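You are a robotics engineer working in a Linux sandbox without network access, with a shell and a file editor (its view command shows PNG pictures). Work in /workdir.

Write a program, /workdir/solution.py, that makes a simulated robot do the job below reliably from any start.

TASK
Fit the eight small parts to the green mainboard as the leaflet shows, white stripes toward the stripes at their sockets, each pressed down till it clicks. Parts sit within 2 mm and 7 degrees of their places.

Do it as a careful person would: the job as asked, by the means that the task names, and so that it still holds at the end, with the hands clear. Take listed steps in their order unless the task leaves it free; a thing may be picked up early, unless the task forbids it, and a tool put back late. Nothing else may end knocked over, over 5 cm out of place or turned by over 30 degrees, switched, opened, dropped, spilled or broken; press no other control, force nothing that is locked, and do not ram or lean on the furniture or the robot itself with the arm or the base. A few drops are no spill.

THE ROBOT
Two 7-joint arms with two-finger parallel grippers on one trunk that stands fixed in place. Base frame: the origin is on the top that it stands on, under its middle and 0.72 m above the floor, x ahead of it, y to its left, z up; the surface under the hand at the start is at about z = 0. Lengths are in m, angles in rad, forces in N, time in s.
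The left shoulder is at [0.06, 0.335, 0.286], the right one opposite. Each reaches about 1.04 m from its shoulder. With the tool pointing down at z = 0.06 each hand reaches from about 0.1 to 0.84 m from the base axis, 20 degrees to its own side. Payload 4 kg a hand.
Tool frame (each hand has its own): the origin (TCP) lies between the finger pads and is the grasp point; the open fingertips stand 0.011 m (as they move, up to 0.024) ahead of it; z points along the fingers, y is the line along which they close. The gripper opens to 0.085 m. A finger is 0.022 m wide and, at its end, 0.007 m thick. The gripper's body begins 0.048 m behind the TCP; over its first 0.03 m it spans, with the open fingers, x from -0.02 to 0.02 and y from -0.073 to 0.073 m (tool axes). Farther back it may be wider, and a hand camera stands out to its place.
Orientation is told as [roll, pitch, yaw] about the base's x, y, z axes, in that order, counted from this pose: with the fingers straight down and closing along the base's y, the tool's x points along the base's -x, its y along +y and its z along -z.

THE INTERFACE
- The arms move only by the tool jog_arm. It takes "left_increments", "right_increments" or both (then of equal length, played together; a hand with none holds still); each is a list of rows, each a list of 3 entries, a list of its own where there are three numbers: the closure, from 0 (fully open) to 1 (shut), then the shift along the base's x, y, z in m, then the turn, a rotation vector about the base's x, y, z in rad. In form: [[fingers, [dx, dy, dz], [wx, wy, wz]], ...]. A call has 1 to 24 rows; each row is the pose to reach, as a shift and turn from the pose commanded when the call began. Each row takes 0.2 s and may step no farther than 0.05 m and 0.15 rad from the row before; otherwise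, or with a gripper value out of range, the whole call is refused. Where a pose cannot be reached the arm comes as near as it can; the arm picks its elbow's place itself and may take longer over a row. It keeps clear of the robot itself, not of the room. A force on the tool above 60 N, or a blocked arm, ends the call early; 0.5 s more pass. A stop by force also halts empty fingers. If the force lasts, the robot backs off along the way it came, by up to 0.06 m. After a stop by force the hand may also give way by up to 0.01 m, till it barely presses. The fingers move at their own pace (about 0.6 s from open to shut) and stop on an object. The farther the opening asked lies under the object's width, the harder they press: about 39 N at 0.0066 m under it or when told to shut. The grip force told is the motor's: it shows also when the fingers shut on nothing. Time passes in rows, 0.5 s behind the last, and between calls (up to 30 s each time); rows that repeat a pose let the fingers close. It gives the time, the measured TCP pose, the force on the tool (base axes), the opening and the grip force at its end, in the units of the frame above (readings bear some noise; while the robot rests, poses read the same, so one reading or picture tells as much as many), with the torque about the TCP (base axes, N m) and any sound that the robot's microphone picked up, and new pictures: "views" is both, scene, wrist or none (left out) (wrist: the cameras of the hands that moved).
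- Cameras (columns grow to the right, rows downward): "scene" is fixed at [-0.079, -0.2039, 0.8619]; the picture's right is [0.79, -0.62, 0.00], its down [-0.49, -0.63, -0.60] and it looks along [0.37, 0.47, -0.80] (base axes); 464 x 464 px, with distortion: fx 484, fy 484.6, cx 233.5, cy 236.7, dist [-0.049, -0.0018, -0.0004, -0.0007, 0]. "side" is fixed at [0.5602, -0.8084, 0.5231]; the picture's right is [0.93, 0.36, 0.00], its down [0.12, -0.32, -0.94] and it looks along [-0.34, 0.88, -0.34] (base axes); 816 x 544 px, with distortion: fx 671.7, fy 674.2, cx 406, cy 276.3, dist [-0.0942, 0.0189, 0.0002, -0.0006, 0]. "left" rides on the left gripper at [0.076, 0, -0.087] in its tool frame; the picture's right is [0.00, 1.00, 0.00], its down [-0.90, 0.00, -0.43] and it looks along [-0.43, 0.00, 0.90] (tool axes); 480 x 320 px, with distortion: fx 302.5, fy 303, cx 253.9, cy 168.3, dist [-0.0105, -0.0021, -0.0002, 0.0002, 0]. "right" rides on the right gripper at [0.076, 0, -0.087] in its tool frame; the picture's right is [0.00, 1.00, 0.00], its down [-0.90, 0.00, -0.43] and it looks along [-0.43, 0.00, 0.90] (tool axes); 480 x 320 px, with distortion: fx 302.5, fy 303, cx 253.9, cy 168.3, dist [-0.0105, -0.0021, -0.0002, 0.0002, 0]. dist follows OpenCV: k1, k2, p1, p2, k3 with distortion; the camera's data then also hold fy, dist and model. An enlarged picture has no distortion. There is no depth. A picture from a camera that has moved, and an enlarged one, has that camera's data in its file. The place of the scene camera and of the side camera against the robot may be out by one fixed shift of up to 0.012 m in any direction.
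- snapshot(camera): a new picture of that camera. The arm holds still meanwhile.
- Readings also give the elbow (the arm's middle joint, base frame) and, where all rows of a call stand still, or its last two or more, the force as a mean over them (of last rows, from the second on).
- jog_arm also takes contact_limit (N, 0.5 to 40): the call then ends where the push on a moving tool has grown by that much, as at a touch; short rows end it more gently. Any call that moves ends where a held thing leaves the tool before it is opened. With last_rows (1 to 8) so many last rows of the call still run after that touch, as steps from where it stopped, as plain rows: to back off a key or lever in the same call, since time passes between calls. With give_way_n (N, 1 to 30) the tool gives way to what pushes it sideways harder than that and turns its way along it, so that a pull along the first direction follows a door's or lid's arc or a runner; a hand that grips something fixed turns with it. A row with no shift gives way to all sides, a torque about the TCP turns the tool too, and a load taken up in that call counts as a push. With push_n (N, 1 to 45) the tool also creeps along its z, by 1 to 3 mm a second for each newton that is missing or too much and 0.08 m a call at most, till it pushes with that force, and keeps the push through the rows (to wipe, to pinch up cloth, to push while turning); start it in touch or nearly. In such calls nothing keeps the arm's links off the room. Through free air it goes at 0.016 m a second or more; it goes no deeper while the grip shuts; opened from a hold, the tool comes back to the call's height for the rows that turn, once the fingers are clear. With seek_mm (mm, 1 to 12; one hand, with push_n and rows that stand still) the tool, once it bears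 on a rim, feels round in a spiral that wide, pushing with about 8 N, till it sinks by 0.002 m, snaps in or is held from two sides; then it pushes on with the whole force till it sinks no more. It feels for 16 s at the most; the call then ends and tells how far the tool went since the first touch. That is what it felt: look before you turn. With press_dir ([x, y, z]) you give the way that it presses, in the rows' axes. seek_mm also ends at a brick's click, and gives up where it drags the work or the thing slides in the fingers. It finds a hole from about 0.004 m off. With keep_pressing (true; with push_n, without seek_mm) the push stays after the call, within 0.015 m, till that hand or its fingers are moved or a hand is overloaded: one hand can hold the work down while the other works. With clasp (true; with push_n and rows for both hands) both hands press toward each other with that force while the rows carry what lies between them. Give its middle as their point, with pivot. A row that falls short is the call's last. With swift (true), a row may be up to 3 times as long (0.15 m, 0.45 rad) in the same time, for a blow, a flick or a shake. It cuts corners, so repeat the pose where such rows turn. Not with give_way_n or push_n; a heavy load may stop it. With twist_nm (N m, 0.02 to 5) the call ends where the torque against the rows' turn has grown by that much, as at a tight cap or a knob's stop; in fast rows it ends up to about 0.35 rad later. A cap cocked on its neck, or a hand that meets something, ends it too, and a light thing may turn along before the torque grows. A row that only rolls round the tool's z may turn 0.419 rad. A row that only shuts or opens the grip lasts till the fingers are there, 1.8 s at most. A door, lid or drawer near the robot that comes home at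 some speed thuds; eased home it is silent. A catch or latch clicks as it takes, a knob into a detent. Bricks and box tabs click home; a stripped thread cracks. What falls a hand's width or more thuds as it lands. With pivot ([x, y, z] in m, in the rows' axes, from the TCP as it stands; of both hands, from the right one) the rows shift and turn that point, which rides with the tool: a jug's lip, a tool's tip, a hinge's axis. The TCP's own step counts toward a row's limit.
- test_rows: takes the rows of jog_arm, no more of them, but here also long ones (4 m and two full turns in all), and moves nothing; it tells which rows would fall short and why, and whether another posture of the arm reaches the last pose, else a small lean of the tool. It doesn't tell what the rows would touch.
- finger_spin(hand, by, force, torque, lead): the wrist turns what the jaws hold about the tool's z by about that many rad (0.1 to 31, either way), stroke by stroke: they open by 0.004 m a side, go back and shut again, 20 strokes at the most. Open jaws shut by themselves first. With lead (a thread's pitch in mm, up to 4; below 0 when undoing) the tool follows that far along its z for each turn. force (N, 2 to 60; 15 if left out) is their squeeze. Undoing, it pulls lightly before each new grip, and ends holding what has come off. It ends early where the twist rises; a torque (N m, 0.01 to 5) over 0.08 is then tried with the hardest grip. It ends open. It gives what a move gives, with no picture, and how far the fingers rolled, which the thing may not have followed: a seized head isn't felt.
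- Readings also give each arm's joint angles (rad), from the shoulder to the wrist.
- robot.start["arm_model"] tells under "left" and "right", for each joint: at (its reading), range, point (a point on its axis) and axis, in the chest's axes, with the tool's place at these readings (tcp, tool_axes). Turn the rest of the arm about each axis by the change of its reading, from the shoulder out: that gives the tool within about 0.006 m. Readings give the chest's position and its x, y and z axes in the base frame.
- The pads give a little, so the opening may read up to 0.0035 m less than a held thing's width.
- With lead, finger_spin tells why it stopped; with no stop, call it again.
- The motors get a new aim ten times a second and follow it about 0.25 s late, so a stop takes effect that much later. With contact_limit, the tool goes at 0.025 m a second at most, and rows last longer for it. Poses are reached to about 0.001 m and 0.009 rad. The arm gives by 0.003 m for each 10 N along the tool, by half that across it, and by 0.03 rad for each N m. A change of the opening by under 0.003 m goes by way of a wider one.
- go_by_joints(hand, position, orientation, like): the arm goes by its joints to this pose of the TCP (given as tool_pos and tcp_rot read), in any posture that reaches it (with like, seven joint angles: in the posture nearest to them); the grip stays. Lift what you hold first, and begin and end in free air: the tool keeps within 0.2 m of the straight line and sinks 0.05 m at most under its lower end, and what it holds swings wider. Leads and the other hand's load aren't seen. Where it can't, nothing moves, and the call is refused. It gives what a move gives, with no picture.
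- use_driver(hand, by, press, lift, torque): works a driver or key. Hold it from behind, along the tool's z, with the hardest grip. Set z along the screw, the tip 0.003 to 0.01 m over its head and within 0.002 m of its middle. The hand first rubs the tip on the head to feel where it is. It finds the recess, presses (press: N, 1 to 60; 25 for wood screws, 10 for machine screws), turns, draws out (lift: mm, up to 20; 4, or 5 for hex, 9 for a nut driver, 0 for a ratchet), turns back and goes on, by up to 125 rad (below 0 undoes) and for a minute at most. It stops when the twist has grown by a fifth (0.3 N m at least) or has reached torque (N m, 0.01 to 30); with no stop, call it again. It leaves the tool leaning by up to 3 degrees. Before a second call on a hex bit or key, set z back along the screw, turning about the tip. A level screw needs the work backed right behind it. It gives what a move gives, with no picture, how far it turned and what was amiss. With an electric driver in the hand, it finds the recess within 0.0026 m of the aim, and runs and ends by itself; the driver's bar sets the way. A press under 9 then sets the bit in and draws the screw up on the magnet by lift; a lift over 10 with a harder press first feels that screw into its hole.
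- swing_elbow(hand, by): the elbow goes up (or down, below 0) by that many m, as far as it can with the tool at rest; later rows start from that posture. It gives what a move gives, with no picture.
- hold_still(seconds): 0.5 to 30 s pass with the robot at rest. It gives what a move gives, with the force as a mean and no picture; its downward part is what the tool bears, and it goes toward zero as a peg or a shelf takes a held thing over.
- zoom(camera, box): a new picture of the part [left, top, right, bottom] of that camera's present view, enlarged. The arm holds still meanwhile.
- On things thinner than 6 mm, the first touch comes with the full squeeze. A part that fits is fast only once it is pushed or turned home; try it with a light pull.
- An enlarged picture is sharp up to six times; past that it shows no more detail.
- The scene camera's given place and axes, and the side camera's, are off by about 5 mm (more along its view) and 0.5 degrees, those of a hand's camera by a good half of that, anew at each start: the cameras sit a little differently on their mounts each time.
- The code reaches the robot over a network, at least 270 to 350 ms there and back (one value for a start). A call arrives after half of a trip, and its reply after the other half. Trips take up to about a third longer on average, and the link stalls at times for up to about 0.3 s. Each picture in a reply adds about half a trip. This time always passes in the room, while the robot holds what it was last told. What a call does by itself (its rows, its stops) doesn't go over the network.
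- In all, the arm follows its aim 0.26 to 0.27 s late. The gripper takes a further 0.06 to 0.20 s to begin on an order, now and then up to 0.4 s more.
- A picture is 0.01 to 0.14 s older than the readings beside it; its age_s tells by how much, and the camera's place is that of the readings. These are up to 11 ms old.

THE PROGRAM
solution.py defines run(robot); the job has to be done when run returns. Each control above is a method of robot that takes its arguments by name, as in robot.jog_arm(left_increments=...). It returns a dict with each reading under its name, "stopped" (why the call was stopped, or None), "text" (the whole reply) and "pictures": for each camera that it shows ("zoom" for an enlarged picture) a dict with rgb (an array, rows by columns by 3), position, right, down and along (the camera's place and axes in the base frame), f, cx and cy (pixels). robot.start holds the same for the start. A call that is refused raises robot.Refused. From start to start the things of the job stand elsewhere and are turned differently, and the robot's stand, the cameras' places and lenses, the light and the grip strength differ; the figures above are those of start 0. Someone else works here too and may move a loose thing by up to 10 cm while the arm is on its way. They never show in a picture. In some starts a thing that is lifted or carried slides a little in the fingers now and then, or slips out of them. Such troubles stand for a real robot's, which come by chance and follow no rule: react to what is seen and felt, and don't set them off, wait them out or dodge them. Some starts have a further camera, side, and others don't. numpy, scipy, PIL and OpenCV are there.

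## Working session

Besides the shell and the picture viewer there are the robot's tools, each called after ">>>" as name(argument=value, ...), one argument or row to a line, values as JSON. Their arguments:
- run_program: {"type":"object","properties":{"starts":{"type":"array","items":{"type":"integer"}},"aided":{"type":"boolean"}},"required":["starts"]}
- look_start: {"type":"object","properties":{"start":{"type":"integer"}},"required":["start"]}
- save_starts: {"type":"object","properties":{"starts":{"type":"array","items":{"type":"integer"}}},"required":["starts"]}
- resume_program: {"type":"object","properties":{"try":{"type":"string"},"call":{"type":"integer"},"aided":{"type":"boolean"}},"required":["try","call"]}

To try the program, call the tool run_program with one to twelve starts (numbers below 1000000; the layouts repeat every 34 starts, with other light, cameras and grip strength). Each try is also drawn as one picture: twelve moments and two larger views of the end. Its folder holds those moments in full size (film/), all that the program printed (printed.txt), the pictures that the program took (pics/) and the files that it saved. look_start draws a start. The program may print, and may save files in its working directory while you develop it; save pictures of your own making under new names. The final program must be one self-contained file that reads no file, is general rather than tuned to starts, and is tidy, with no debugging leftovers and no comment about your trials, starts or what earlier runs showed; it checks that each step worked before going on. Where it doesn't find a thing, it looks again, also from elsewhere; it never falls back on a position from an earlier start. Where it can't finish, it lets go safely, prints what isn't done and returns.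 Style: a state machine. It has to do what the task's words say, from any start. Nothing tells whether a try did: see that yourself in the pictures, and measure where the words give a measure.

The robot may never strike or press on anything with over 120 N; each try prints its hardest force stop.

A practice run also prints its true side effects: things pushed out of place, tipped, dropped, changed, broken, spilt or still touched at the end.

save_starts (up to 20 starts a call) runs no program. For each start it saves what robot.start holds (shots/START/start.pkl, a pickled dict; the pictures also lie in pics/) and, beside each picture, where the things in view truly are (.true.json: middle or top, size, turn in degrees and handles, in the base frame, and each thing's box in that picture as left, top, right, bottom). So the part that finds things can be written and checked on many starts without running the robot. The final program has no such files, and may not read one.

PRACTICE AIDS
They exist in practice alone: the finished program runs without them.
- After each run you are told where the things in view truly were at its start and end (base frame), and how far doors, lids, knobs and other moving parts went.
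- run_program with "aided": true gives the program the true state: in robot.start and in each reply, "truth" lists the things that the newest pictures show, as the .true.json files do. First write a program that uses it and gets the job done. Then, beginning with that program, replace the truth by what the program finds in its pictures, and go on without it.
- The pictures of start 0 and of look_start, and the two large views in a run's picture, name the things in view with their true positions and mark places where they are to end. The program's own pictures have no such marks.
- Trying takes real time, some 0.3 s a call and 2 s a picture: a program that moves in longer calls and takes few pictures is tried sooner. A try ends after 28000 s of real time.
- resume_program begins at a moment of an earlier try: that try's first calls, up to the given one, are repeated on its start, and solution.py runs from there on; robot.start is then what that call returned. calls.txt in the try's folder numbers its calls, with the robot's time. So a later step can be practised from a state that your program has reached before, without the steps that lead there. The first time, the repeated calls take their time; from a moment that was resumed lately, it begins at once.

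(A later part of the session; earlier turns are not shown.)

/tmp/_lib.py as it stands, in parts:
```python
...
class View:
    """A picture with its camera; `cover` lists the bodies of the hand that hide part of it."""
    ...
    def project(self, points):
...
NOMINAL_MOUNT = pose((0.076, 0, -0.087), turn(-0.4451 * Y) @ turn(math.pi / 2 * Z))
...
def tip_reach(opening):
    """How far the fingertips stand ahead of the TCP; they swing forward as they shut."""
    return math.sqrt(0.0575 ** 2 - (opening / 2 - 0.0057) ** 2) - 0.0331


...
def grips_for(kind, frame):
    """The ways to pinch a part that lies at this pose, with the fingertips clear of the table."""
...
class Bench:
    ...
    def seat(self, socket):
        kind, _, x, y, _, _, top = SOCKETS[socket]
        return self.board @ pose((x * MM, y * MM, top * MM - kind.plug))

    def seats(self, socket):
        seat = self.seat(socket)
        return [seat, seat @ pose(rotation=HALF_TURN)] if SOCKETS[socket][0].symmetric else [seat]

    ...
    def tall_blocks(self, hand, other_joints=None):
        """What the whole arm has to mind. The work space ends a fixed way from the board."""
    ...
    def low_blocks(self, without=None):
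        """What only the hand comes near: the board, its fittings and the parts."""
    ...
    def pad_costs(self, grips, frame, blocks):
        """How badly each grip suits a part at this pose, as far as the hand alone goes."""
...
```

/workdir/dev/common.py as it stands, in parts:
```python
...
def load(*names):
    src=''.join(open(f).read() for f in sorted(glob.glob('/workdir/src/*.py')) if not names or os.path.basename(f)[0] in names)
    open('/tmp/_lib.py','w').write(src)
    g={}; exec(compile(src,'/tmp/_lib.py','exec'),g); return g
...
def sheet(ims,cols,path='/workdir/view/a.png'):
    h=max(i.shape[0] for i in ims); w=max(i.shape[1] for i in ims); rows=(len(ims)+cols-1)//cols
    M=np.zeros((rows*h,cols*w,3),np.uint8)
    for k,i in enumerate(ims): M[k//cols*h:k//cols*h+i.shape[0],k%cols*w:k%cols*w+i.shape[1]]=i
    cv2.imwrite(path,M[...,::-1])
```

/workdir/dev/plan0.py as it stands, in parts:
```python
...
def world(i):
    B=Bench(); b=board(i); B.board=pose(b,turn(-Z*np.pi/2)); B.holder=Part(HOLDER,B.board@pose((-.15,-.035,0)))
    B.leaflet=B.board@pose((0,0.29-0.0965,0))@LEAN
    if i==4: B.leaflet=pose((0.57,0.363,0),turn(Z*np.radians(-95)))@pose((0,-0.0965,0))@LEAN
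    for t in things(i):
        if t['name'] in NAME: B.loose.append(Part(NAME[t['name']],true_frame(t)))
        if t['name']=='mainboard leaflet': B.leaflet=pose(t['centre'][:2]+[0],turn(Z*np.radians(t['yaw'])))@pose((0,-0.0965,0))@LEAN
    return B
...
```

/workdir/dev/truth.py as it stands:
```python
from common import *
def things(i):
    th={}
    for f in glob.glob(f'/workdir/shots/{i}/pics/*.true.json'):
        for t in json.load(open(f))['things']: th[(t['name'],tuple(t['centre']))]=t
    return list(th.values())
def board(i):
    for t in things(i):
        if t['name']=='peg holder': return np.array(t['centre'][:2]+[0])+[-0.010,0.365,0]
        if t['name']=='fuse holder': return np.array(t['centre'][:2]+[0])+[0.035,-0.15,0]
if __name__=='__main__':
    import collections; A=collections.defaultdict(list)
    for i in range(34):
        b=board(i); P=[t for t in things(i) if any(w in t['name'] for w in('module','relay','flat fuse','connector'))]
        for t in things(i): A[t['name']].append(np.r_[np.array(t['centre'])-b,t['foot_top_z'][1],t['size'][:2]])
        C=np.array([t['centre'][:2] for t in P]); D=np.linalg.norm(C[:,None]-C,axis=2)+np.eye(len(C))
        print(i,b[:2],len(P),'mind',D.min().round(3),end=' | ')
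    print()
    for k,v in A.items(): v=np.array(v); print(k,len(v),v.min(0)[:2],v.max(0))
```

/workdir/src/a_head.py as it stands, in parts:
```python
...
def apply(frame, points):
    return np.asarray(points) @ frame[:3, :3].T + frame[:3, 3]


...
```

```bash
cd /workdir; cat solution.py; cat dev/ex_base.py dev/cal1.py dev/fitboard2.py dev/leaf0.py dev/fitparts.py dev/fitmodel.py
```

```text
import numpy as np, pickle, math
from scipy.spatial.transform import Rotation as Rot
R0=np.diag([-1.,1,-1])
def rz(a): return Rot.from_rotvec([0,0,a]).as_matrix()
def ry(a): return Rot.from_rotvec([0,a,0]).as_matrix()
def rx(a): return Rot.from_rotvec([a,0,0]).as_matrix()
class B:
    def __init__(s,robot):
        s.r=robot; s.last=robot.start; s.log=[]; s.g={'left':0,'right':0}
    def pose(s,h):
        return np.array(s.last[h+'_tool_pos']), Rot.from_euler('xyz',s.last[h+'_tcp_rot']).as_matrix()@R0
    def show(s,h,tag=''):
        r=s.last
        print(tag,r['clock'],r[h+'_tool_pos'],r[h+'_tcp_rot'],'F',r[h+'_wrist_force'],'w',r[h+'_gripper_width'],r[h+'_grasp_force'],'q',r[h+'_joint angles'],'STOP' if r['stopped'] else '',r['stopped'] or '')
    def move(s,h,p,R,g=None,step=0.04,**kw):
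        if g is not None: s.g[h]=g
        for k in range(4):
            p0,Ra=s.pose(h)
            d=np.array(p)-p0; w=Rot.from_matrix(R@Ra.T).as_rotvec()
            n=max(1,math.ceil(max(np.linalg.norm(d)/step,np.linalg.norm(w)/0.14)))
            m=min(n,23)
            rows=[[s.g[h],list(d*(i+1)/n),list(w*(i+1)/n)] for i in range(m)]
            rows.append(rows[-1])
            s.last=s.r.jog_arm(**{h+'_increments':rows},**kw)
            if m==n: break
        return s.last
    def joints(s,h,p,R,like=None):
        kw={} if like is None else {'like':list(like)}
        s.last=s.r.go_by_joints(hand=h,position=list(map(float,p)),orientation=list(Rot.from_matrix(R@R0.T).as_euler('xyz')),**kw)
        return s.last
    def zoom_at(s,cam,pic,X,half,tag=''):
        d=np.array(X)-pic['position']; z=d@pic['along']
        u=pic['cx']+pic['f']*(d@pic['right'])/z; v=pic['cy']+pic['f']*(d@pic['down'])/z
        H,W=pic['rgb'].shape[:2]
        hh=max(half*pic['f']/z,H/12); hw=hh*W/H
        u=np.clip(u,hw,W-hw); v=np.clip(v,hh,H-hh)
        r=s.r.zoom(camera=cam,box=[int(u-hw),int(v-hh),int(u+hw),int(v+hh)])
        s.keep(tag,cam,r['pictures']['zoom'])
    def keep(s,tag,cam,pic):
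        s.log.append(dict(tag=tag,cam=cam,pic=pic,read={k:v for k,v in s.last.items() if k not in('pictures',)}))
    def snap(s,cam,tag=''):
        p=s.r.snapshot(camera=cam)['pictures'][cam]; s.keep(tag,cam,p); return p
    def save(s): pickle.dump(s.log,open('log.pkl','wb'))
CAMP=np.array([0.076,0,-0.087])
SIGN={'left':np.array([-1,1,1,1,1,1,1.]),'right':np.array([1,1,-1,1,-1,1,-1.])}
SH={'left':np.array([0.06,0.33,0.286]),'right':np.array([0.06,-0.33,0.286])}
def ik1(h,p,R,psi=0,br=1):
    S=SH[h]; W=np.array(p)-0.3095*R[:,2]; L1,L2=0.4208,0.3144
    d=np.linalg.norm(W-S); u=(W-S)/d
    q4=math.acos(np.clip((d*d-L1*L1-L2*L2)/(2*L1*L2),-1,1))
    a=(d*d+L1*L1-L2*L2)/(2*d); hh=math.sqrt(max(L1*L1-a*a,0))
    up=np.array([0,0,1.])-u[2]*u; up/=np.linalg.norm(up); sd=np.cross(u,up)
    E=S+a*u+hh*(math.cos(psi)*up+math.sin(psi)*sd)
    e1=(E-S)/L1; e2=(W-E)/L2
    a1=math.atan2(e1[1],e1[0]); q2=math.acos(e1[2])
    if e1[:2]@u[:2]<0: a1=math.atan2(-e1[1],-e1[0]); q2=-q2
    A=rz(a1)@ry(q2); f=A.T@e2; a3=math.atan2(f[1],f[0])
    M=(A@rz(a3)@ry(q4)).T@R@rz(math.pi)
    q6=br*math.acos(M[2,2]); a5=math.atan2(br*M[1,2],br*M[0,2]); a7=math.atan2(br*M[2,1],-br*M[2,0])
    return np.array([a1,q2,a3,q4,a5,q6,a7])*SIGN[h]
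def run(robot):
    b=B(robot); h='right'
    def go(h,p,R,psi=0,tag=''):
        q=ik1(h,p,R,psi)
        try:
            b.joints(h,p,R,q); return True
        except robot.Refused as e: print('REF',tag,e); return False
    def sh(tag):
        r=b.last; print(tag,r['clock'],np.round(np.array(r[h+'_tool_pos'])*1000,1),r[h+'_tcp_rot'],'F',r[h+'_wrist_force'],'w',r[h+'_gripper_width'],r[h+'_grasp_force'],(r['stopped'] or '')[:20])
    def extra():
        print('   >>',[l for l in b.last['text'].split('\n') if not l.startswith(('left','right_','chest','clock','right joints','stops'))],[k for k in b.last if not k.startswith(('left','right','chest'))])
    def jog(d,g=None,n=1,**kw):
        if g is not None: b.g[h]=g
        b.last=robot.jog_arm(right_increments=[[b.g[h],[float(x)*(i+1)/n for x in d],[0,0,0]] for i in range(n)],**kw); return b.last
    go('left',[0.4,0.55,0.33],R0)
    go(h,[0.3,0.05,0.2],R0)
    for d in ([3e-4,0,0],)*4+([-3e-4,0,0],)*5+([0,3e-4,0],)*4+([0,-3e-4,0],)*5+([0,0,-1e-3],)*3+([0,0,1e-3],)*3:
        jog(d); sh(str(d))
    for k in range(2): b.last=robot.hold_still(seconds=1); sh('hold')
    BO=np.array([0.305,0.255]); 
    for name,c,yaw,oy,tz,so,st,off in (('driver',(0.147,0.228),-11,0.0016,0.0125,(20,26),0.025,(0,0)),('power',(0.169,0.103),-126,0,0.010,(60,-30),0.026,(0.001,0.001)),('proc',(0.179,0.18),101,-0.001,0.012,(-54,-23),0.025,(0,0.0012))):
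        a=math.radians(yaw); flip=1 if math.cos(a+math.pi/2)>-0.3 else -1
        G=rz(flip*math.pi/2)@R0
        R=rz(a)@G; p=np.r_[c,0]+rz(a)@[0,oy,tz+0.0235]
        if not go(h,p+[0,0,0.07],R,tag=name+' above'): continue
        jog([0,0,0],g=0.5,n=3)
        b.move(h,p,R); sh('down'); jog([0,0,0],g=1,n=4); sh('closed')
        b.move(h,p+[0,0,0.07],R); sh('up')
        R=rz(-math.pi/2)@G; t=np.r_[BO+[so[1]/1000,-so[0]/1000]+off,st]+rz(-math.pi/2)@[0,oy,tz+0.0235]; print('target',t*1000)
        if not go(h,t+[0,0,0.05],R,tag=name+' over'): continue
        for k in range(3): b.move(h,t+[0,0,0.003],R); sh('hover')
        pic=b.snap(h,name+' hover full'); b.zoom_at(h,pic,t-[0,0,0.024],0.035,name+' hover')
        if name=='driver':
            jog([0,0,-0.008],n=4,contact_limit=3); sh('touch'); extra()
            for f in(3,6,10,15,20,25,30):
                jog([0,0,0],n=3,push_n=f); sh(f'push {f}'); extra()
        else:
            jog([0,0,0],n=3,push_n=25,seek_mm=3); sh('seek'); extra()
        pic=b.snap(h,name+' in full'); b.zoom_at(h,pic,t-[0,0,0.024],0.035,name+' in')
        jog([0,0,0.004],n=4,contact_limit=3); sh('pull'); extra()
        jog([0,0,0],g=0.62,n=3); sh('open'); jog([0,0,0.06],n=3)
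        pic=b.snap(h,name+' done full'); b.zoom_at(h,pic,t-[0,0,0.024],0.035,name+' done')
    b.save()
import numpy as np, pickle, math
from scipy.spatial.transform import Rotation as Rot
R0=np.diag([-1.,1,-1])
def rz(a): return Rot.from_rotvec([0,0,a]).as_matrix()
def ry(a): return Rot.from_rotvec([0,a,0]).as_matrix()
def rx(a): return Rot.from_rotvec([a,0,0]).as_matrix()
class B:
    def __init__(s,robot):
        s.r=robot; s.last=robot.start; s.log=[]; s.g={'left':0,'right':0}
    def pose(s,h):
        return np.array(s.last[h+'_tool_pos']), Rot.from_euler('xyz',s.last[h+'_tcp_rot']).as_matrix()@R0
    def show(s,h,tag=''):
        r=s.last
        print(tag,r['clock'],r[h+'_tool_pos'],r[h+'_tcp_rot'],'F',r[h+'_wrist_force'],'w',r[h+'_gripper_width'],r[h+'_grasp_force'],'q',r[h+'_joint angles'],'STOP' if r['stopped'] else '',r['stopped'] or '')
    def move(s,h,p,R,g=None,step=0.04,**kw):
        if g is not None: s.g[h]=g
        for k in range(4):
            p0,Ra=s.pose(h)
            d=np.array(p)-p0; w=Rot.from_matrix(R@Ra.T).as_rotvec()
            n=max(1,math.ceil(max(np.linalg.norm(d)/step,np.linalg.norm(w)/0.14)))
            m=min(n,23)
            rows=[[s.g[h],list(d*(i+1)/n),list(w*(i+1)/n)] for i in range(m)]
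            rows.append(rows[-1])
            s.last=s.r.jog_arm(**{h+'_increments':rows},**kw)
            if m==n: break
        return s.last
    def joints(s,h,p,R,like=None):
        kw={} if like is None else {'like':list(like)}
        s.last=s.r.go_by_joints(hand=h,position=list(map(float,p)),orientation=list(Rot.from_matrix(R@R0.T).as_euler('xyz')),**kw)
        return s.last
    def zoom_at(s,cam,pic,X,half,tag=''):
        d=np.array(X)-pic['position']; z=d@pic['along']
        u=pic['cx']+pic['f']*(d@pic['right'])/z; v=pic['cy']+pic['f']*(d@pic['down'])/z
        H,W=pic['rgb'].shape[:2]
        hh=max(half*pic['f']/z,H/12); hw=hh*W/H
        u=np.clip(u,hw,W-hw); v=np.clip(v,hh,H-hh)
        r=s.r.zoom(camera=cam,box=[int(u-hw),int(v-hh),int(u+hw),int(v+hh)])
        s.keep(tag,cam,r['pictures']['zoom'])
    def keep(s,tag,cam,pic):
        s.log.append(dict(tag=tag,cam=cam,pic=pic,read={k:v for k,v in s.last.items() if k not in('pictures',)}))
    def snap(s,cam,tag=''):
        p=s.r.snapshot(camera=cam)['pictures'][cam]; s.keep(tag,cam,p); return p
    def save(s): pickle.dump(s.log,open('log.pkl','wb'))
CAMP=np.array([0.076,0,-0.087])
from fitboard import *
from scipy.optimize import least_squares
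p,_=pickle.load(open('dev/board.pkl','rb'))
for k in('pz','dz','rz','cz','fz','mz','chz','bz'): p[k]+=4.4
p['sz']=p['pz']; sh=Shape(build(p),1.5)
L=[e for e in pickle.load(open('runs/007_start4/log.pkl','rb')) if any(w in e['tag'] for w in('hover','done'))]
R0=np.diag([-1.,1,-1]); M0=pose((0.076,0,-0.087),Rotation.from_matrix(np.array([[0,1,0],[-0.9004,0,-.4350],[-.4350,0,.9004]]).T).as_matrix())
F0=pose((0.30,0.25,0),turn(-Z*np.pi/2)); T=[];Bc=[];ims=[]
for e in L:
    t=pose(e['read']['right_tool_pos'],Rotation.from_euler('xyz',e['read']['right_tcp_rot']).as_matrix()@R0)
    v=View(e['pic'],cover=hand_cover(e)); 
    if not T: print(inverse(t)@told_camera(e['pic']))
    if 'full' in e['tag']:
        v.frame=t@M0; F=shift_search(g,v,sh,F0,0.012,0.001); F,a=fit_edges([v],sh,F,slack_of([4e-3]*3,[0.01]*3),[4e-3,2e-3,2e-3,1e-3,.7e-3]); print(e['tag'],F[:3,3]*1000,turn_vector(F@inverse(F0))*1000,a)
        T.append(t); Bc.append(inverse(v.frame)@F); ims.append(overlay(g,v,sh,F))
def P6(x): return pose(x[:3],turn(x[3:]))
def res(x):
    out=[]
    for t,b in zip(T,Bc):
        D=inverse(F0@P6(x[6:12]))@t@M0@P6(x[:6])@b; out.append(np.r_[D[:3,3],turn_vector(D)*0.05])
    return np.r_[np.ravel(out),x[8]*1,x[9:11]*.1,x[:6]*.01]*1000
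r=least_squares(res,np.zeros(12)); print(r.x*1000,(F0@P6(r.x[6:]))[:3,3]); print(r.fun[:len(T)*6].reshape(-1,6))
from fitboard import *
from scipy.optimize import least_squares
P=dict(pw=170,pd=110,pz=18.6,x1=-56,x2=-18,x3=20,dy=26,dw=18.9,dd=23.9,dz=25.6,rx=60,ry=25,rw=27,rd=29,rz=27.6,cx=-54,cy=-23,cw=24,cd=43,fx=-17,fy=-28,fw=23,fd=9,fz=26.1,mx=22,my=-30,mw=24,md=14,mz=26.6,ox=60,oy=-30,ow=19,sg=2.6,sd=2.7,sw1=17.2,sw2=25.2,sw3=22.2,sw4=22.2,sw5=17.2,c1x=-20,c1y=-8,c1w=9,c1d=7,c2x=6,c2y=-10,c2w=5,c2d=4,c3x=30,c3y=-9,c3w=10,c3d=6,c4x=52,c4y=-10,c4w=4,c4d=6,c5x=70,c5y=-10,c5w=6,c5d=4,chz=19.7)
def build(p):
    q=type('q',(),p); B=[box('pcb',0,0,q.pw,q.pd,q.pz-1.6,q.pz)]
    def sock(m,x,y,w,d,z,sw):
        B.append(box(m,x,y,w,d,q.pz,z))
        if sw: B.append(decal('white',x,y-d/2-q.sg,sw,q.sd,q.pz))
    for x in(q.x1,q.x2,q.x3): sock('ivory',x,q.dy,q.dw,q.dd,q.dz,q.sw1)
    sock('ivory',q.rx,q.ry,q.rw,q.rd,q.rz,q.sw2); sock('ivory',q.cx,q.cy,q.cw,q.cd,q.dz,q.sw3); sock('ivory',q.fx,q.fy,q.fw,q.fd,q.fz,0)
    sock('green',q.mx,q.my,q.mw,q.md,q.mz,q.sw4); sock('orange',q.ox,q.oy,q.ow,q.md,q.mz,q.sw5)
    for i in range(1,6): B.append(box('black',p[f'c{i}x'],p[f'c{i}y'],p[f'c{i}w'],p[f'c{i}d'],q.pz,q.chz))
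    return B
L=[e for e in pickle.load(open('runs/006_start0/log.pkl','rb')) if e['tag'] in('board full','board')]
R0=np.diag([-1.,1,-1]); s,c=np.sin(0.4451),np.cos(0.4451); M0=pose((0.076,0,-0.087),np.array([[0,1,0],[-c,0,-s],[-s,0,c]]).T)
T=[pose(e['read']['right_tool_pos'],Rotation.from_euler('xyz',e['read']['right_tcp_rot']).as_matrix()@R0) for e in L]
V=[View(e['pic'],t@M0,cover=hand_cover(e)) for e,t in zip(L,T)]
F0=pose((0.25,0.2,0),turn(-Z*np.pi/2)); sh=Shape(build(P),2.0); sl=slack_of([4e-3]*3,[0.01]*3); frames=[]
for e,v in zip(L,V):
    if e['tag']=='board full': F,a=fit_edges([v],sh,shift_search(g,v,sh,F0,0.012,0.001),sl,[4e-3,2e-3,2e-3,1e-3])
    frames.append(F)
def P6(x): return pose(x[:3],turn(x[3:]))
def cal(fr,idx):
    Bc=[inverse(v.frame)@f for v,f in zip(V,fr)]
    def res(x):
        out=[]
        for i in idx:
            D=inverse(F0@P6(x[6:12]))@T[i]@M0@P6(x[:6])@Bc[i]; out.append(np.r_[D[:3,3]+np.cross(turn_vector(D),[0,0,.02]),turn_vector(D)*0.05])
        return np.ravel(out)*1000
    r=least_squares(res,np.zeros(12)); print(r.x*1000,r.fun.reshape(-1,6).std(0)); return r.x
x=cal(frames,range(0,60,5))
for v,t in zip(V,T): v.frame=t@M0@P6(x[:6])
F1=F0@P6(x[6:])
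p,fr=bundle(g,build,P,V,[F1]*60,2.0,[2e-3,1.5e-3,1e-3,1e-3,.7e-3,.7e-3,.5e-3,.5e-3],slack=slack_of([.4e-3]*3,[0.002]*3),fixed=('pz',),psig=1)
D=np.array([np.r_[(inverse(F1)@f)[:3,3],turn_vector(inverse(F1)@f)] for f in fr])*1000; print(D.mean(0),D.std(0))
pickle.dump((M0@P6(x[:6]),F1),open('dev/mount006.pkl','wb'))
from room import *
ims=[]
for i,c,(x,y,a) in ((28,'side',(0.541,0.239,-91)),(12,'side',(0.501,0.221,-85)),(14,'scene',(0.546,0.151,-85)),(13,'scene',(0.577,0.359,-92))):
    w=V(i,c); F=pose((x,y,0),turn(Z*np.radians(a)))@pose((0,-0.0965,0),turn(X*np.radians(63)))
    u,v=np.meshgrid(np.arange(-240,240,.8),np.arange(330,-30,-.8)); P=apply(F,np.stack([u,v,0*u],-1)*1e-3)
    im=cv2.remap(w.rgb,w.project(P).astype('f4'),None,cv2.INTER_CUBIC); im=np.clip(im*190/np.median(im.max(-1)),0,255).astype('u1')
    for k in range(-200,201,50): im[::5,int((k+240)/.8)]=(255,0,255)
    for k in range(0,301,50): im[int((330-k)/.8),::5]=(255,0,255)
    ims.append(im)
sheet(ims,2)
from fitmodel import *
g=load('a','b','d','e'); globals().update({k:v for k,v in g.items() if k[0]!='_'})
def module(q,pcb,sink,npin,nfin):
    B=[]
    for s in(-1,1):
        B+=[box('brass',s*q.px,(k-(npin-1)/2)*2.54,0.7,0.7,0,q.hz) for k in range(npin)]
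        B.append(box('black',s*q.px,0,q.hw,q.hd,q.hz,q.pz))
    B+=[box(pcb,0,0,q.w,q.d,q.pz,q.pt),decal('white',0,q.sy,q.sw,q.sd,q.pt),box(sink,0,q.ky,q.kw,q.kd,q.pt,q.kz)]
    B+=[box(sink,(k/(nfin-1)-.5)*(q.kw-q.ft),q.ky,q.ft,q.kd,q.kz,q.top) for k in range(nfin)]
    return B
def Q(p): return type('q',(),p)
def driver(p): return module(Q(p),'navy','blue',8,5)
def proc(p):
    q=Q(p); return module(q,'red','red',15,7)+[box('metal',0,q.uy,q.uw,q.ud,q.pt,q.uz,0.9)]
def conn(p,col,n,pitch):
    q=Q(p); B=[box(col,0,q.py,q.pw,q.pd,0,q.bz),box(col,0,0,q.w,q.d,q.bz,q.top,0.5),decal('white',0,q.sy,q.sw,q.sd,q.top)]
    for k in range(n):
        x=(k-(n-1)/2)*q.pitch
        B.append(box('black',x,-q.d/2,q.hw,0.1,q.h0,q.h1))
    return B
def relay(p):
    q=Q(p); B=[box('grey',0,0,q.w,q.d,q.bz,q.top,1.0),decal('white',0,q.sy,q.sw,q.sd,q.top)]
    B+=[box('brass',x,y,.8,6.3,0,q.bz) for x,y in((-7.5,6),(-7.5,-7),(7.5,-7))]+[box('brass',5,8,6.3,.8,0,q.bz)]
    return B
def fuse(p):
    q=Q(p); return [box('yellow',0,0,q.w,q.d,q.cz,q.top,.5),box('yellow',0,0,q.bw,q.bd,q.bz,q.cz,.5)]+[box('metal',s*q.lx,0,q.lw,.7,0,q.bz) for s in(-1,1)]
M={'driver module':(driver,dict(px=6.35,hz=6,hw=2.5,hd=20.3,pz=8.5,pt=10.1,w=15.2,d=22,sy=-9,sw=13,sd=2.4,ky=2,kw=14,kd=14,kz=12,ft=1,top=23),('top','d')),
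'processor module':(proc,dict(px=8.9,hz=6,hw=2.5,hd=38,pz=8.5,pt=10.1,w=21,d=42,sy=-19,sw=18.6,sd=2.4,ky=-1,kw=18,kd=18,kz=12,ft=1,top=20,uy=17.5,uw=8,ud=6,uz=13),('top','d')),
'power connector':(lambda p:conn(p,'orange',2,7.6),dict(py=0,pw=12,pd=9,bz=8,w=15,d=13,top=21,sy=-4.5,sw=13,sd=2.4,pitch=7.6,hw=3,h0=11,h1=15),('top','d')),
'motor connector':(lambda p:conn(p,'green',4,5),dict(py=0,pw=17,pd=9,bz=8,w=20,d=13,top=21,sy=-4.5,sw=18,sd=2.4,pitch=5,hw=3,h0=11,h1=15),('top','d')),
'plug-in relay':(relay,dict(w=24,d=26,bz=8,top=33,sy=-10,sw=20,sd=2.4),('top','d')),
'flat fuse':(fuse,dict(w=19,d=5,cz=16.5,top=19,bw=18.4,bd=4,bz=6.5,lx=4.7,lw=5.2),('top','w'))}
def hand_cover(e,h='right'):
    r=e['read']; R=Rotation.from_euler('xyz',r[h+'_tcp_rot']).as_matrix()@np.diag([-1.,1,-1]); w=r[h+'_gripper_width']*500
    return [(Shape([box('hand',0,s*(w+7),26,18,-30,14) for s in(-1,1)]+[box('hand',0,s*(w+15),40,44,-70,-18) for s in (-1,1)],100),pose(r[h+'_tool_pos'],R))]
if __name__=='__main__':
    L=pickle.load(open('runs/004_start4/log.pkl','rb')); K=pickle.load(open('runs/006_start0/log.pkl','rb'))
    ims=[]
    for name,D,c in (('power connector',L[8:],(0.169,0.103)),('processor module',L[8:],(0.179,0.18)),('driver module',L[8:],(0.147,0.228)),('flat fuse',L[8:],(0.425,0.161)),('flat fuse',K,(0.324,0.047)),('plug-in relay',K,(0.222,0.044))):
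        build,P,fixed=M[name]; sh=Shape(build(P),1.5); V=[View(e['pic'],cover=hand_cover(e)) for e in D if e['tag']==name]
        frames=[]; t=time.time(); print(name)
        for v in V:
            G=[]
            for a in np.arange(0,360,10):
                R=turn(Z*np.radians(a))@(turn(X*np.radians(87)) if 'fuse' in name else np.eye(3))
                p=np.r_[c,0]-R@sh.centre; p[2]=-(sh.corners@R.T)[:,2].min(); G.append(pose(p,R))
            r=search(v,sh,G,0.008,0.0007)
            F,a=fit_edges([v],sh,r[0][1],slack_of([3e-3]*3,[0.015,0.015,0.1]),[2e-3,1e-3,.6e-3])
            print('  ',np.round([x[0] for x in r[:4]],2),[int(np.degrees(math.atan2(x[1][1,0],x[1][0,0]))) for x in r[:4]],F[:3,3]*1000,round(a,2)); frames.append(F)
        print(time.time()-t)
        p,fr=bundle(g,build,P,V,frames,0.8,[1.5e-3,1.5e-3,1e-3,1e-3,.7e-3,.7e-3,.5e-3,.5e-3,.5e-3],slack=slack_of([3e-3]*3,[.012,.012,.05]),fixed=fixed,psig=1.0)
        sh=Shape(build(p),1.0)
        ims+=[overlay(g,V[i],sh,fr[i])[10:310,90:390] for i in(1,3)]+[overlay(g,V[4],sh,fr[4])[10:310,90:390]]*(name in('power connector','processor module','driver module'))
    sheet(ims,5)
from common import *
def bundle(g,build,params,views,frames,pitch,reaches,psig=1.0,slack=None,fixed=(),priors=None):
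    """free params + one pose per view; returns params, frames, per-view agreement"""
    names=[k for k in params if k not in fixed]; p0=dict(params); p=dict(params)
    priors=priors or list(frames); frames=list(frames)
    for reach in reaches:
        sh=g['Shape'](build(p),pitch)
        D=[]
        for k in names:
            q=dict(p); q[k]+=0.01; t=np.array(build(q),float); lo,hi=t[:,1:4]*1e-3,t[:,4:7]*1e-3
            D.append((lo[sh.owner]+sh.share*(hi-lo)[sh.owner]-sh.points)/0.01)
        D=np.array(D); n=len(names)
        H=np.eye(n)/psig**2; b=-np.array([p[k]-p0[k] for k in names])/psig**2; ag=[]
        for i,v in enumerate(views):
            frames[i],a=g['fit_edges']([v],sh,frames[i],slack,[reach],prior=priors[i]); ag.append(a)
            o=g['Outline'](v,sh,frames[i]); nrm,w=o.measure(frames[i],reach)
            pts=g['apply'](frames[i],o.points); err=np.sum(nrm*(pts-v.eye),1); c=g['apply'](frames[i],sh.centre)
            sc=max(0.3*reach,0.12e-3,0.4*v.pixel_size(c)); tr=w/(1+(err/sc)**2)**2/(2.5*sc)**2
            Jp=np.einsum('knc,nc->nk',D[:,o.index],nrm@frames[i][:3,:3]); Jx=np.hstack([nrm,np.cross(pts-c,nrm)])@slack
            Hxx=np.eye(Jx.shape[1])+Jx.T@(Jx*tr[:,None]); Hpx=Jp.T@(Jx*tr[:,None])
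            H+=Jp.T@(Jp*tr[:,None])-Hpx@np.linalg.solve(Hxx,Hpx.T); b-=Jp.T@(err*tr)
        d=np.linalg.solve(H,b); sd=np.sqrt(np.diag(np.linalg.inv(H)))
        for k,x in zip(names,d): p[k]+=x
    print({k:(round(float(p[k]),2),round(float(s),2)) for k,s in zip(names,sd)}); print('agree',np.round(ag,2))
    return p,frames
def shift_search(g,view,shape,frame,span,grain):
    c=g['apply'](frame,shape.centre); px=view.pixel_size(c); k=max(grain/px,1.0)
    T=g['tone'](cv2.GaussianBlur(view.rgb,(0,0),k))*np.float32([1,1,.7])
    gx=cv2.Sobel(T,-1,1,0)*k/8; gy=cv2.Sobel(T,-1,0,1)*k/8
    m=np.sqrt((gx**2+gy**2).sum(-1,keepdims=True)+0.05**2); G=np.concatenate([gx/m,gy/m],-1)
    o=g['Outline'](view,shape,frame); P=g['apply'](frame,o.points); u=view.project(P); n=g['unit'](view.project(P+1e-3*o.across@frame[:3,:3].T)-u)
    W=np.hstack([o.contrast*n[:,:1],o.contrast*n[:,1:]])*o.weight[:,None]
    s=np.arange(-span,span+1e-9,grain*0.7)/px; S=np.stack(np.meshgrid(s,s),-1).reshape(-1,2)
    q=np.clip(np.round(u[:,None]+S).astype(int),0,view.size-1)
    sc=np.einsum('nkc,nc->k',G[q[...,1],q[...,0]],W)
    u0=view.project(c); a=view.on_plane(np.array([u0,u0+S[sc.argmax()]]),c[2])
    return g['shifted'](frame,a[1]-a[0])
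```

View /workdir/start0/pics/000_scene.png

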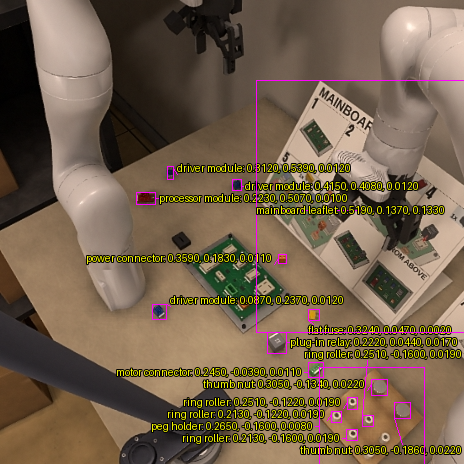

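View /workdir/start0/pics/000_side.png

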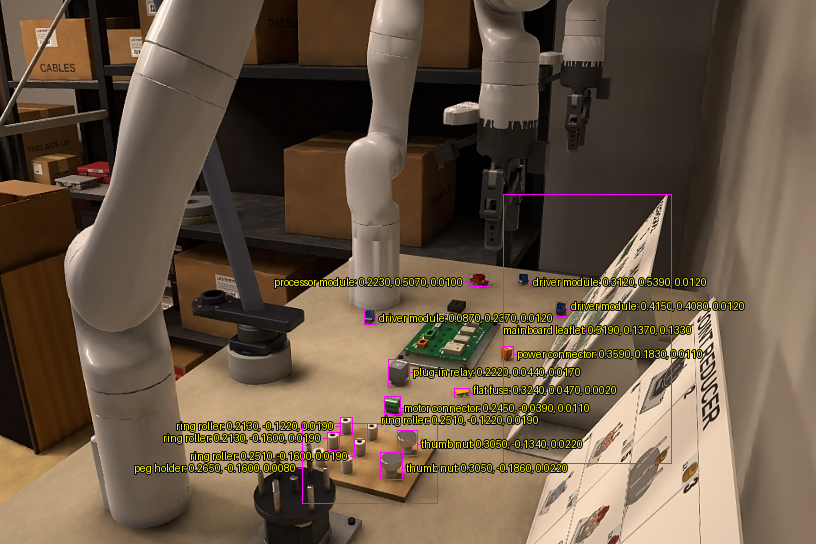

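```bash
cd /workdir; export OMP_NUM_THREADS=1 OPENBLAS_NUM_THREADS=1; cat > dev/fz.py <<'E'
from plan0 import *
B=world(0); p=[p for p in B.loose if p.kind is FUSE][0]
B.seated={0,1,2,3,4}; B.loose=[q for q in B.loose if q.kind in (FUSE,MOTOR,POWER)]
print(p.frame); print([r[2,:3] for r in FUSE.rests])
G=grips_for(FUSE,p.frame); low=B.low_blocks(without=p)+B.tall_blocks(None)
pc=B.pad_costs(G,p.frame,low); sc=B.pad_costs(G,B.seat(5),low); sc2=B.pad_costs(G,B.seats(5)[1],low)
for g_,a,b,c in zip(G,pc,sc,sc2):
    if g_.family[2]==1:
        t=p.frame@g_.tool; tip=apply(g_.tool,Z*tip_reach(g_.width))
        print(g_.family,g_.width,round(g_.flaw,2),(tip*1000).round(1),round(np.degrees(np.arccos(-t[2,2]))),round(a,2),round(b,2),round(c,2))
E
python3 dev/fz.py | awk 'NR<8 || !/inf inf inf/' | head -120
```

```text
[[-0.755  0.034 -0.655  0.33 ]
 [-0.656 -0.039  0.754  0.04 ]
 [ 0.     0.999  0.052  0.002]
 [ 0.     0.     0.     1.   ]]
[array([0.   , 0.999, 0.05 ]), array([-0.999,  0.   ,  0.032]), array([0.999, 0.   , 0.032]), array([0., 0., 1.]), array([-0.,  0., -1.]), array([-0.   , -0.999,  0.05 ])]
(0, 220, 1) 0.019 1.48 [ 0.   5.7 19.5] 53 inf inf inf
(0, 220, 1) 0.019 1.58 [ 0.   6.1 23.8] 53 inf inf inf
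(0, 240, 1) 0.019 1.49 [ 0.   3.1 17.5] 33 0.62 inf inf
(0, 240, 1) 0.019 1.37 [ 0.   2.9 21. ] 33 0.62 inf inf
(0, 240, 1) 0.019 1.69 [ 0.   3.8 24. ] 33 0.41 inf inf
(0, 240, 1) 0.019 1.43 [ 0.   2.7 24.6] 33 0.62 inf inf
(0, 250, 1) 0.019 1.57 [ 0.   1.8 15. ] 23 0.52 inf inf
(0, 250, 1) 0.019 1.27 [ 0.   1.6 18.2] 23 0.52 inf inf
(0, 250, 1) 0.019 1.29 [ 0.   1.4 21.5] 23 0.52 inf inf
(0, 250, 1) 0.019 1.68 [ 0.   2.3 24.4] 23 0.31 inf inf
(0, 250, 1) 0.019 1.44 [ 0.   1.3 24.7] 23 0.52 inf inf
(0, 260, 1) 0.019 1.29 [ 0.   0.4 12.3] 13 0.45 inf inf
(0, 260, 1) 0.019 1.1 [ 0.   0.3 15.4] 13 0.45 inf inf
(0, 260, 1) 0.019 1.09 [ 0.   0.1 18.4] 13 0.45 inf inf
(0, 260, 1) 0.019 1.23 [ 0.  -0.  21.5] 13 0.45 inf inf
(0, 260, 1) 0.019 1.43 [ 0.  -0.2 24.6] 13 0.45 inf inf
(0, 270, 1) 0.019 0.79 [ 0.  -1.  12.2] 3 0.42 inf inf
(0, 270, 1) 0.019 0.84 [ 0.  -1.1 15.2] 3 0.42 inf inf
(0, 270, 1) 0.019 0.89 [ 0.  -0.8  9.2] 3 0.42 inf inf
(0, 270, 1) 0.019 0.98 [ 0.  -1.3 18.2] 3 0.42 inf inf
(0, 270, 1) 0.019 1.24 [ 0.  -0.7  6.2] 3 0.42 inf inf
(0, 270, 1) 0.019 1.1 [ 0.  -1.5 21.2] 3 0.42 inf inf
(0, 270, 1) 0.0184 1.53 [ 0.  -0.5  3.2] 3 0.42 inf inf
(0, 270, 1) 0.019 1.41 [ 0.  -1.6 24.2] 3 0.42 inf inf
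(0, 280, 1) 0.019 0.96 [ 0.  -0.4 12.3] 7 0.43 inf inf
(0, 280, 1) 0.019 1.08 [ 0.  -0.6 15.3] 7 0.43 inf inf
(0, 280, 1) 0.019 0.95 [ 0.  -0.3  9.3] 7 0.43 inf inf
(0, 280, 1) 0.019 1.33 [ 0.  -0.7 18.3] 7 0.43 inf inf
(0, 280, 1) 0.019 1.07 [ 0.  -0.1  6.3] 7 0.43 inf inf
(0, 280, 1) 0.019 1.63 [ 0.  -0.9 21.4] 7 0.43 inf inf
(0, 280, 1) 0.0184 1.31 [0.  0.  3.3] 7 0.43 inf inf
(0, 280, 1) 0.0184 1.63 [0.  0.2 0.2] 7 0.43 inf inf
(0, 290, 1) 0.019 1.5 [ 0.   1.  12.8] 17 0.47 inf inf
(0, 290, 1) 0.019 1.25 [0.  1.2 9.7] 17 0.47 inf inf
(0, 290, 1) 0.019 1.2 [0.  1.3 6.6] 17 0.47 inf inf
(0, 290, 1) 0.0184 1.36 [0.  1.5 3.4] 17 0.47 inf inf
(0, 290, 1) 0.0184 1.62 [0.  1.7 0.3] 17 0.47 inf inf
(0, 300, 1) 0.019 1.5 [ 0.   2.6 10.4] 27 0.55 inf inf
(0, 300, 1) 0.019 1.33 [0.  2.8 7.1] 27 0.55 inf inf
(0, 300, 1) 0.019 1.62 [0.  3.5 4. ] 27 0.44 inf inf
(0, 300, 1) 0.019 1.42 [0.  2.9 3.7] 27 0.55 inf inf
(0, 300, 1) 0.0184 1.63 [0.  3.1 0.3] 27 0.55 inf inf
(0, 310, 1) 0.019 1.41 [0.  4.2 8.1] 37 0.67 inf inf
(0, 310, 1) 0.019 1.5 [0.  4.4 4.3] 37 0.67 inf inf
(0, 310, 1) 0.0184 1.63 [0.  4.6 0.6] 37 0.67 inf inf
(0, 320, 1) 0.019 1.5 [0.  5.5 9.6] 47 0.82 inf inf
```

```bash
cd /workdir; export OMP_NUM_THREADS=1 OPENBLAS_NUM_THREADS=1; cat > dev/fing.py <<'E'
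from common import *
g=load('a','b','c','d','e','g'); globals().update({k:v for k,v in g.items() if k[0]!='_'})
L=pickle.load(open('runs/008_start4/log.pkl','rb'))+pickle.load(open('runs/007_start4/log.pkl','rb'))
print([(i,e['tag'],e['read']['right_gripper_width']) for i,e in enumerate(L)])
ims=[]
for i in (0,4,12):
    e=L[i]; v=View(e['pic'],NOMINAL_MOUNT)
    u,w=np.meshgrid(np.arange(-50,50,.25),np.arange(-50,45,.25)); P=np.stack([0*u+11,u,w],-1)*1e-3
    im=cv2.remap(v.rgb,v.project(P).astype('f4'),None,cv2.INTER_CUBIC); im=(255*(np.clip(im,0,255)/255)**.5).astype('u1')
    for k in range(-50,50,10): im[::4,int((k+50)/.25)]=(255,0,255); im[int((k+50)/.25),::4]=(255,0,255)
    ims.append(im)
sheet(ims,3)
E
rm -f view/a.png; python3 dev/fing.py
```

```text
[(0, 'driver hover full', 0.0139), (1, 'driver hover', 0.0139), (2, 'driver in full', 0.0139), (3, 'driver in', 0.0139), (4, 'driver done full', 0.0319), (5, 'driver done', 0.0319), (6, 'power hover full', 0.0153), (7, 'power hover', 0.0153), (8, 'power in full', 0.0153), (9, 'power in', 0.0153), (10, 'power done full', 0.0318), (11, 'power done', 0.0318), (12, 'proc hover full', 0.0191), (13, 'proc hover', 0.0191), (14, 'proc in full', 0.0187), (15, 'proc in', 0.0187), (16, 'proc done full', 0.0319), (17, 'proc done', 0.0319), (18, 'driver full', 0.0433), (19, 'driver pre', 0.0433), (20, 'driver hover full', 0.0138), (21, 'driver hover', 0.0138), (22, 'driver in full', 0.0138), (23, 'driver in', 0.0138), (24, 'driver done full', 0.0317), (25, 'driver done', 0.0317), (26, 'power full', 0.043), (27, 'power pre', 0.043), (28, 'power hover full', 0.0151), (29, 'power hover', 0.0151), (30, 'power in full', 0.0151), (31, 'power in', 0.0151), (32, 'power done full', 0.032), (33, 'power done', 0.032), (34, 'proc full', 0.042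), (35, 'proc pre', 0.042), (36, 'proc hover full', 0.019), (37, 'proc hover', 0.019), (38, 'proc in full', 0.0188), (39, 'proc in', 0.0188), (40, 'proc done full', 0.0322), (41, 'proc done', 0.0322)]
```

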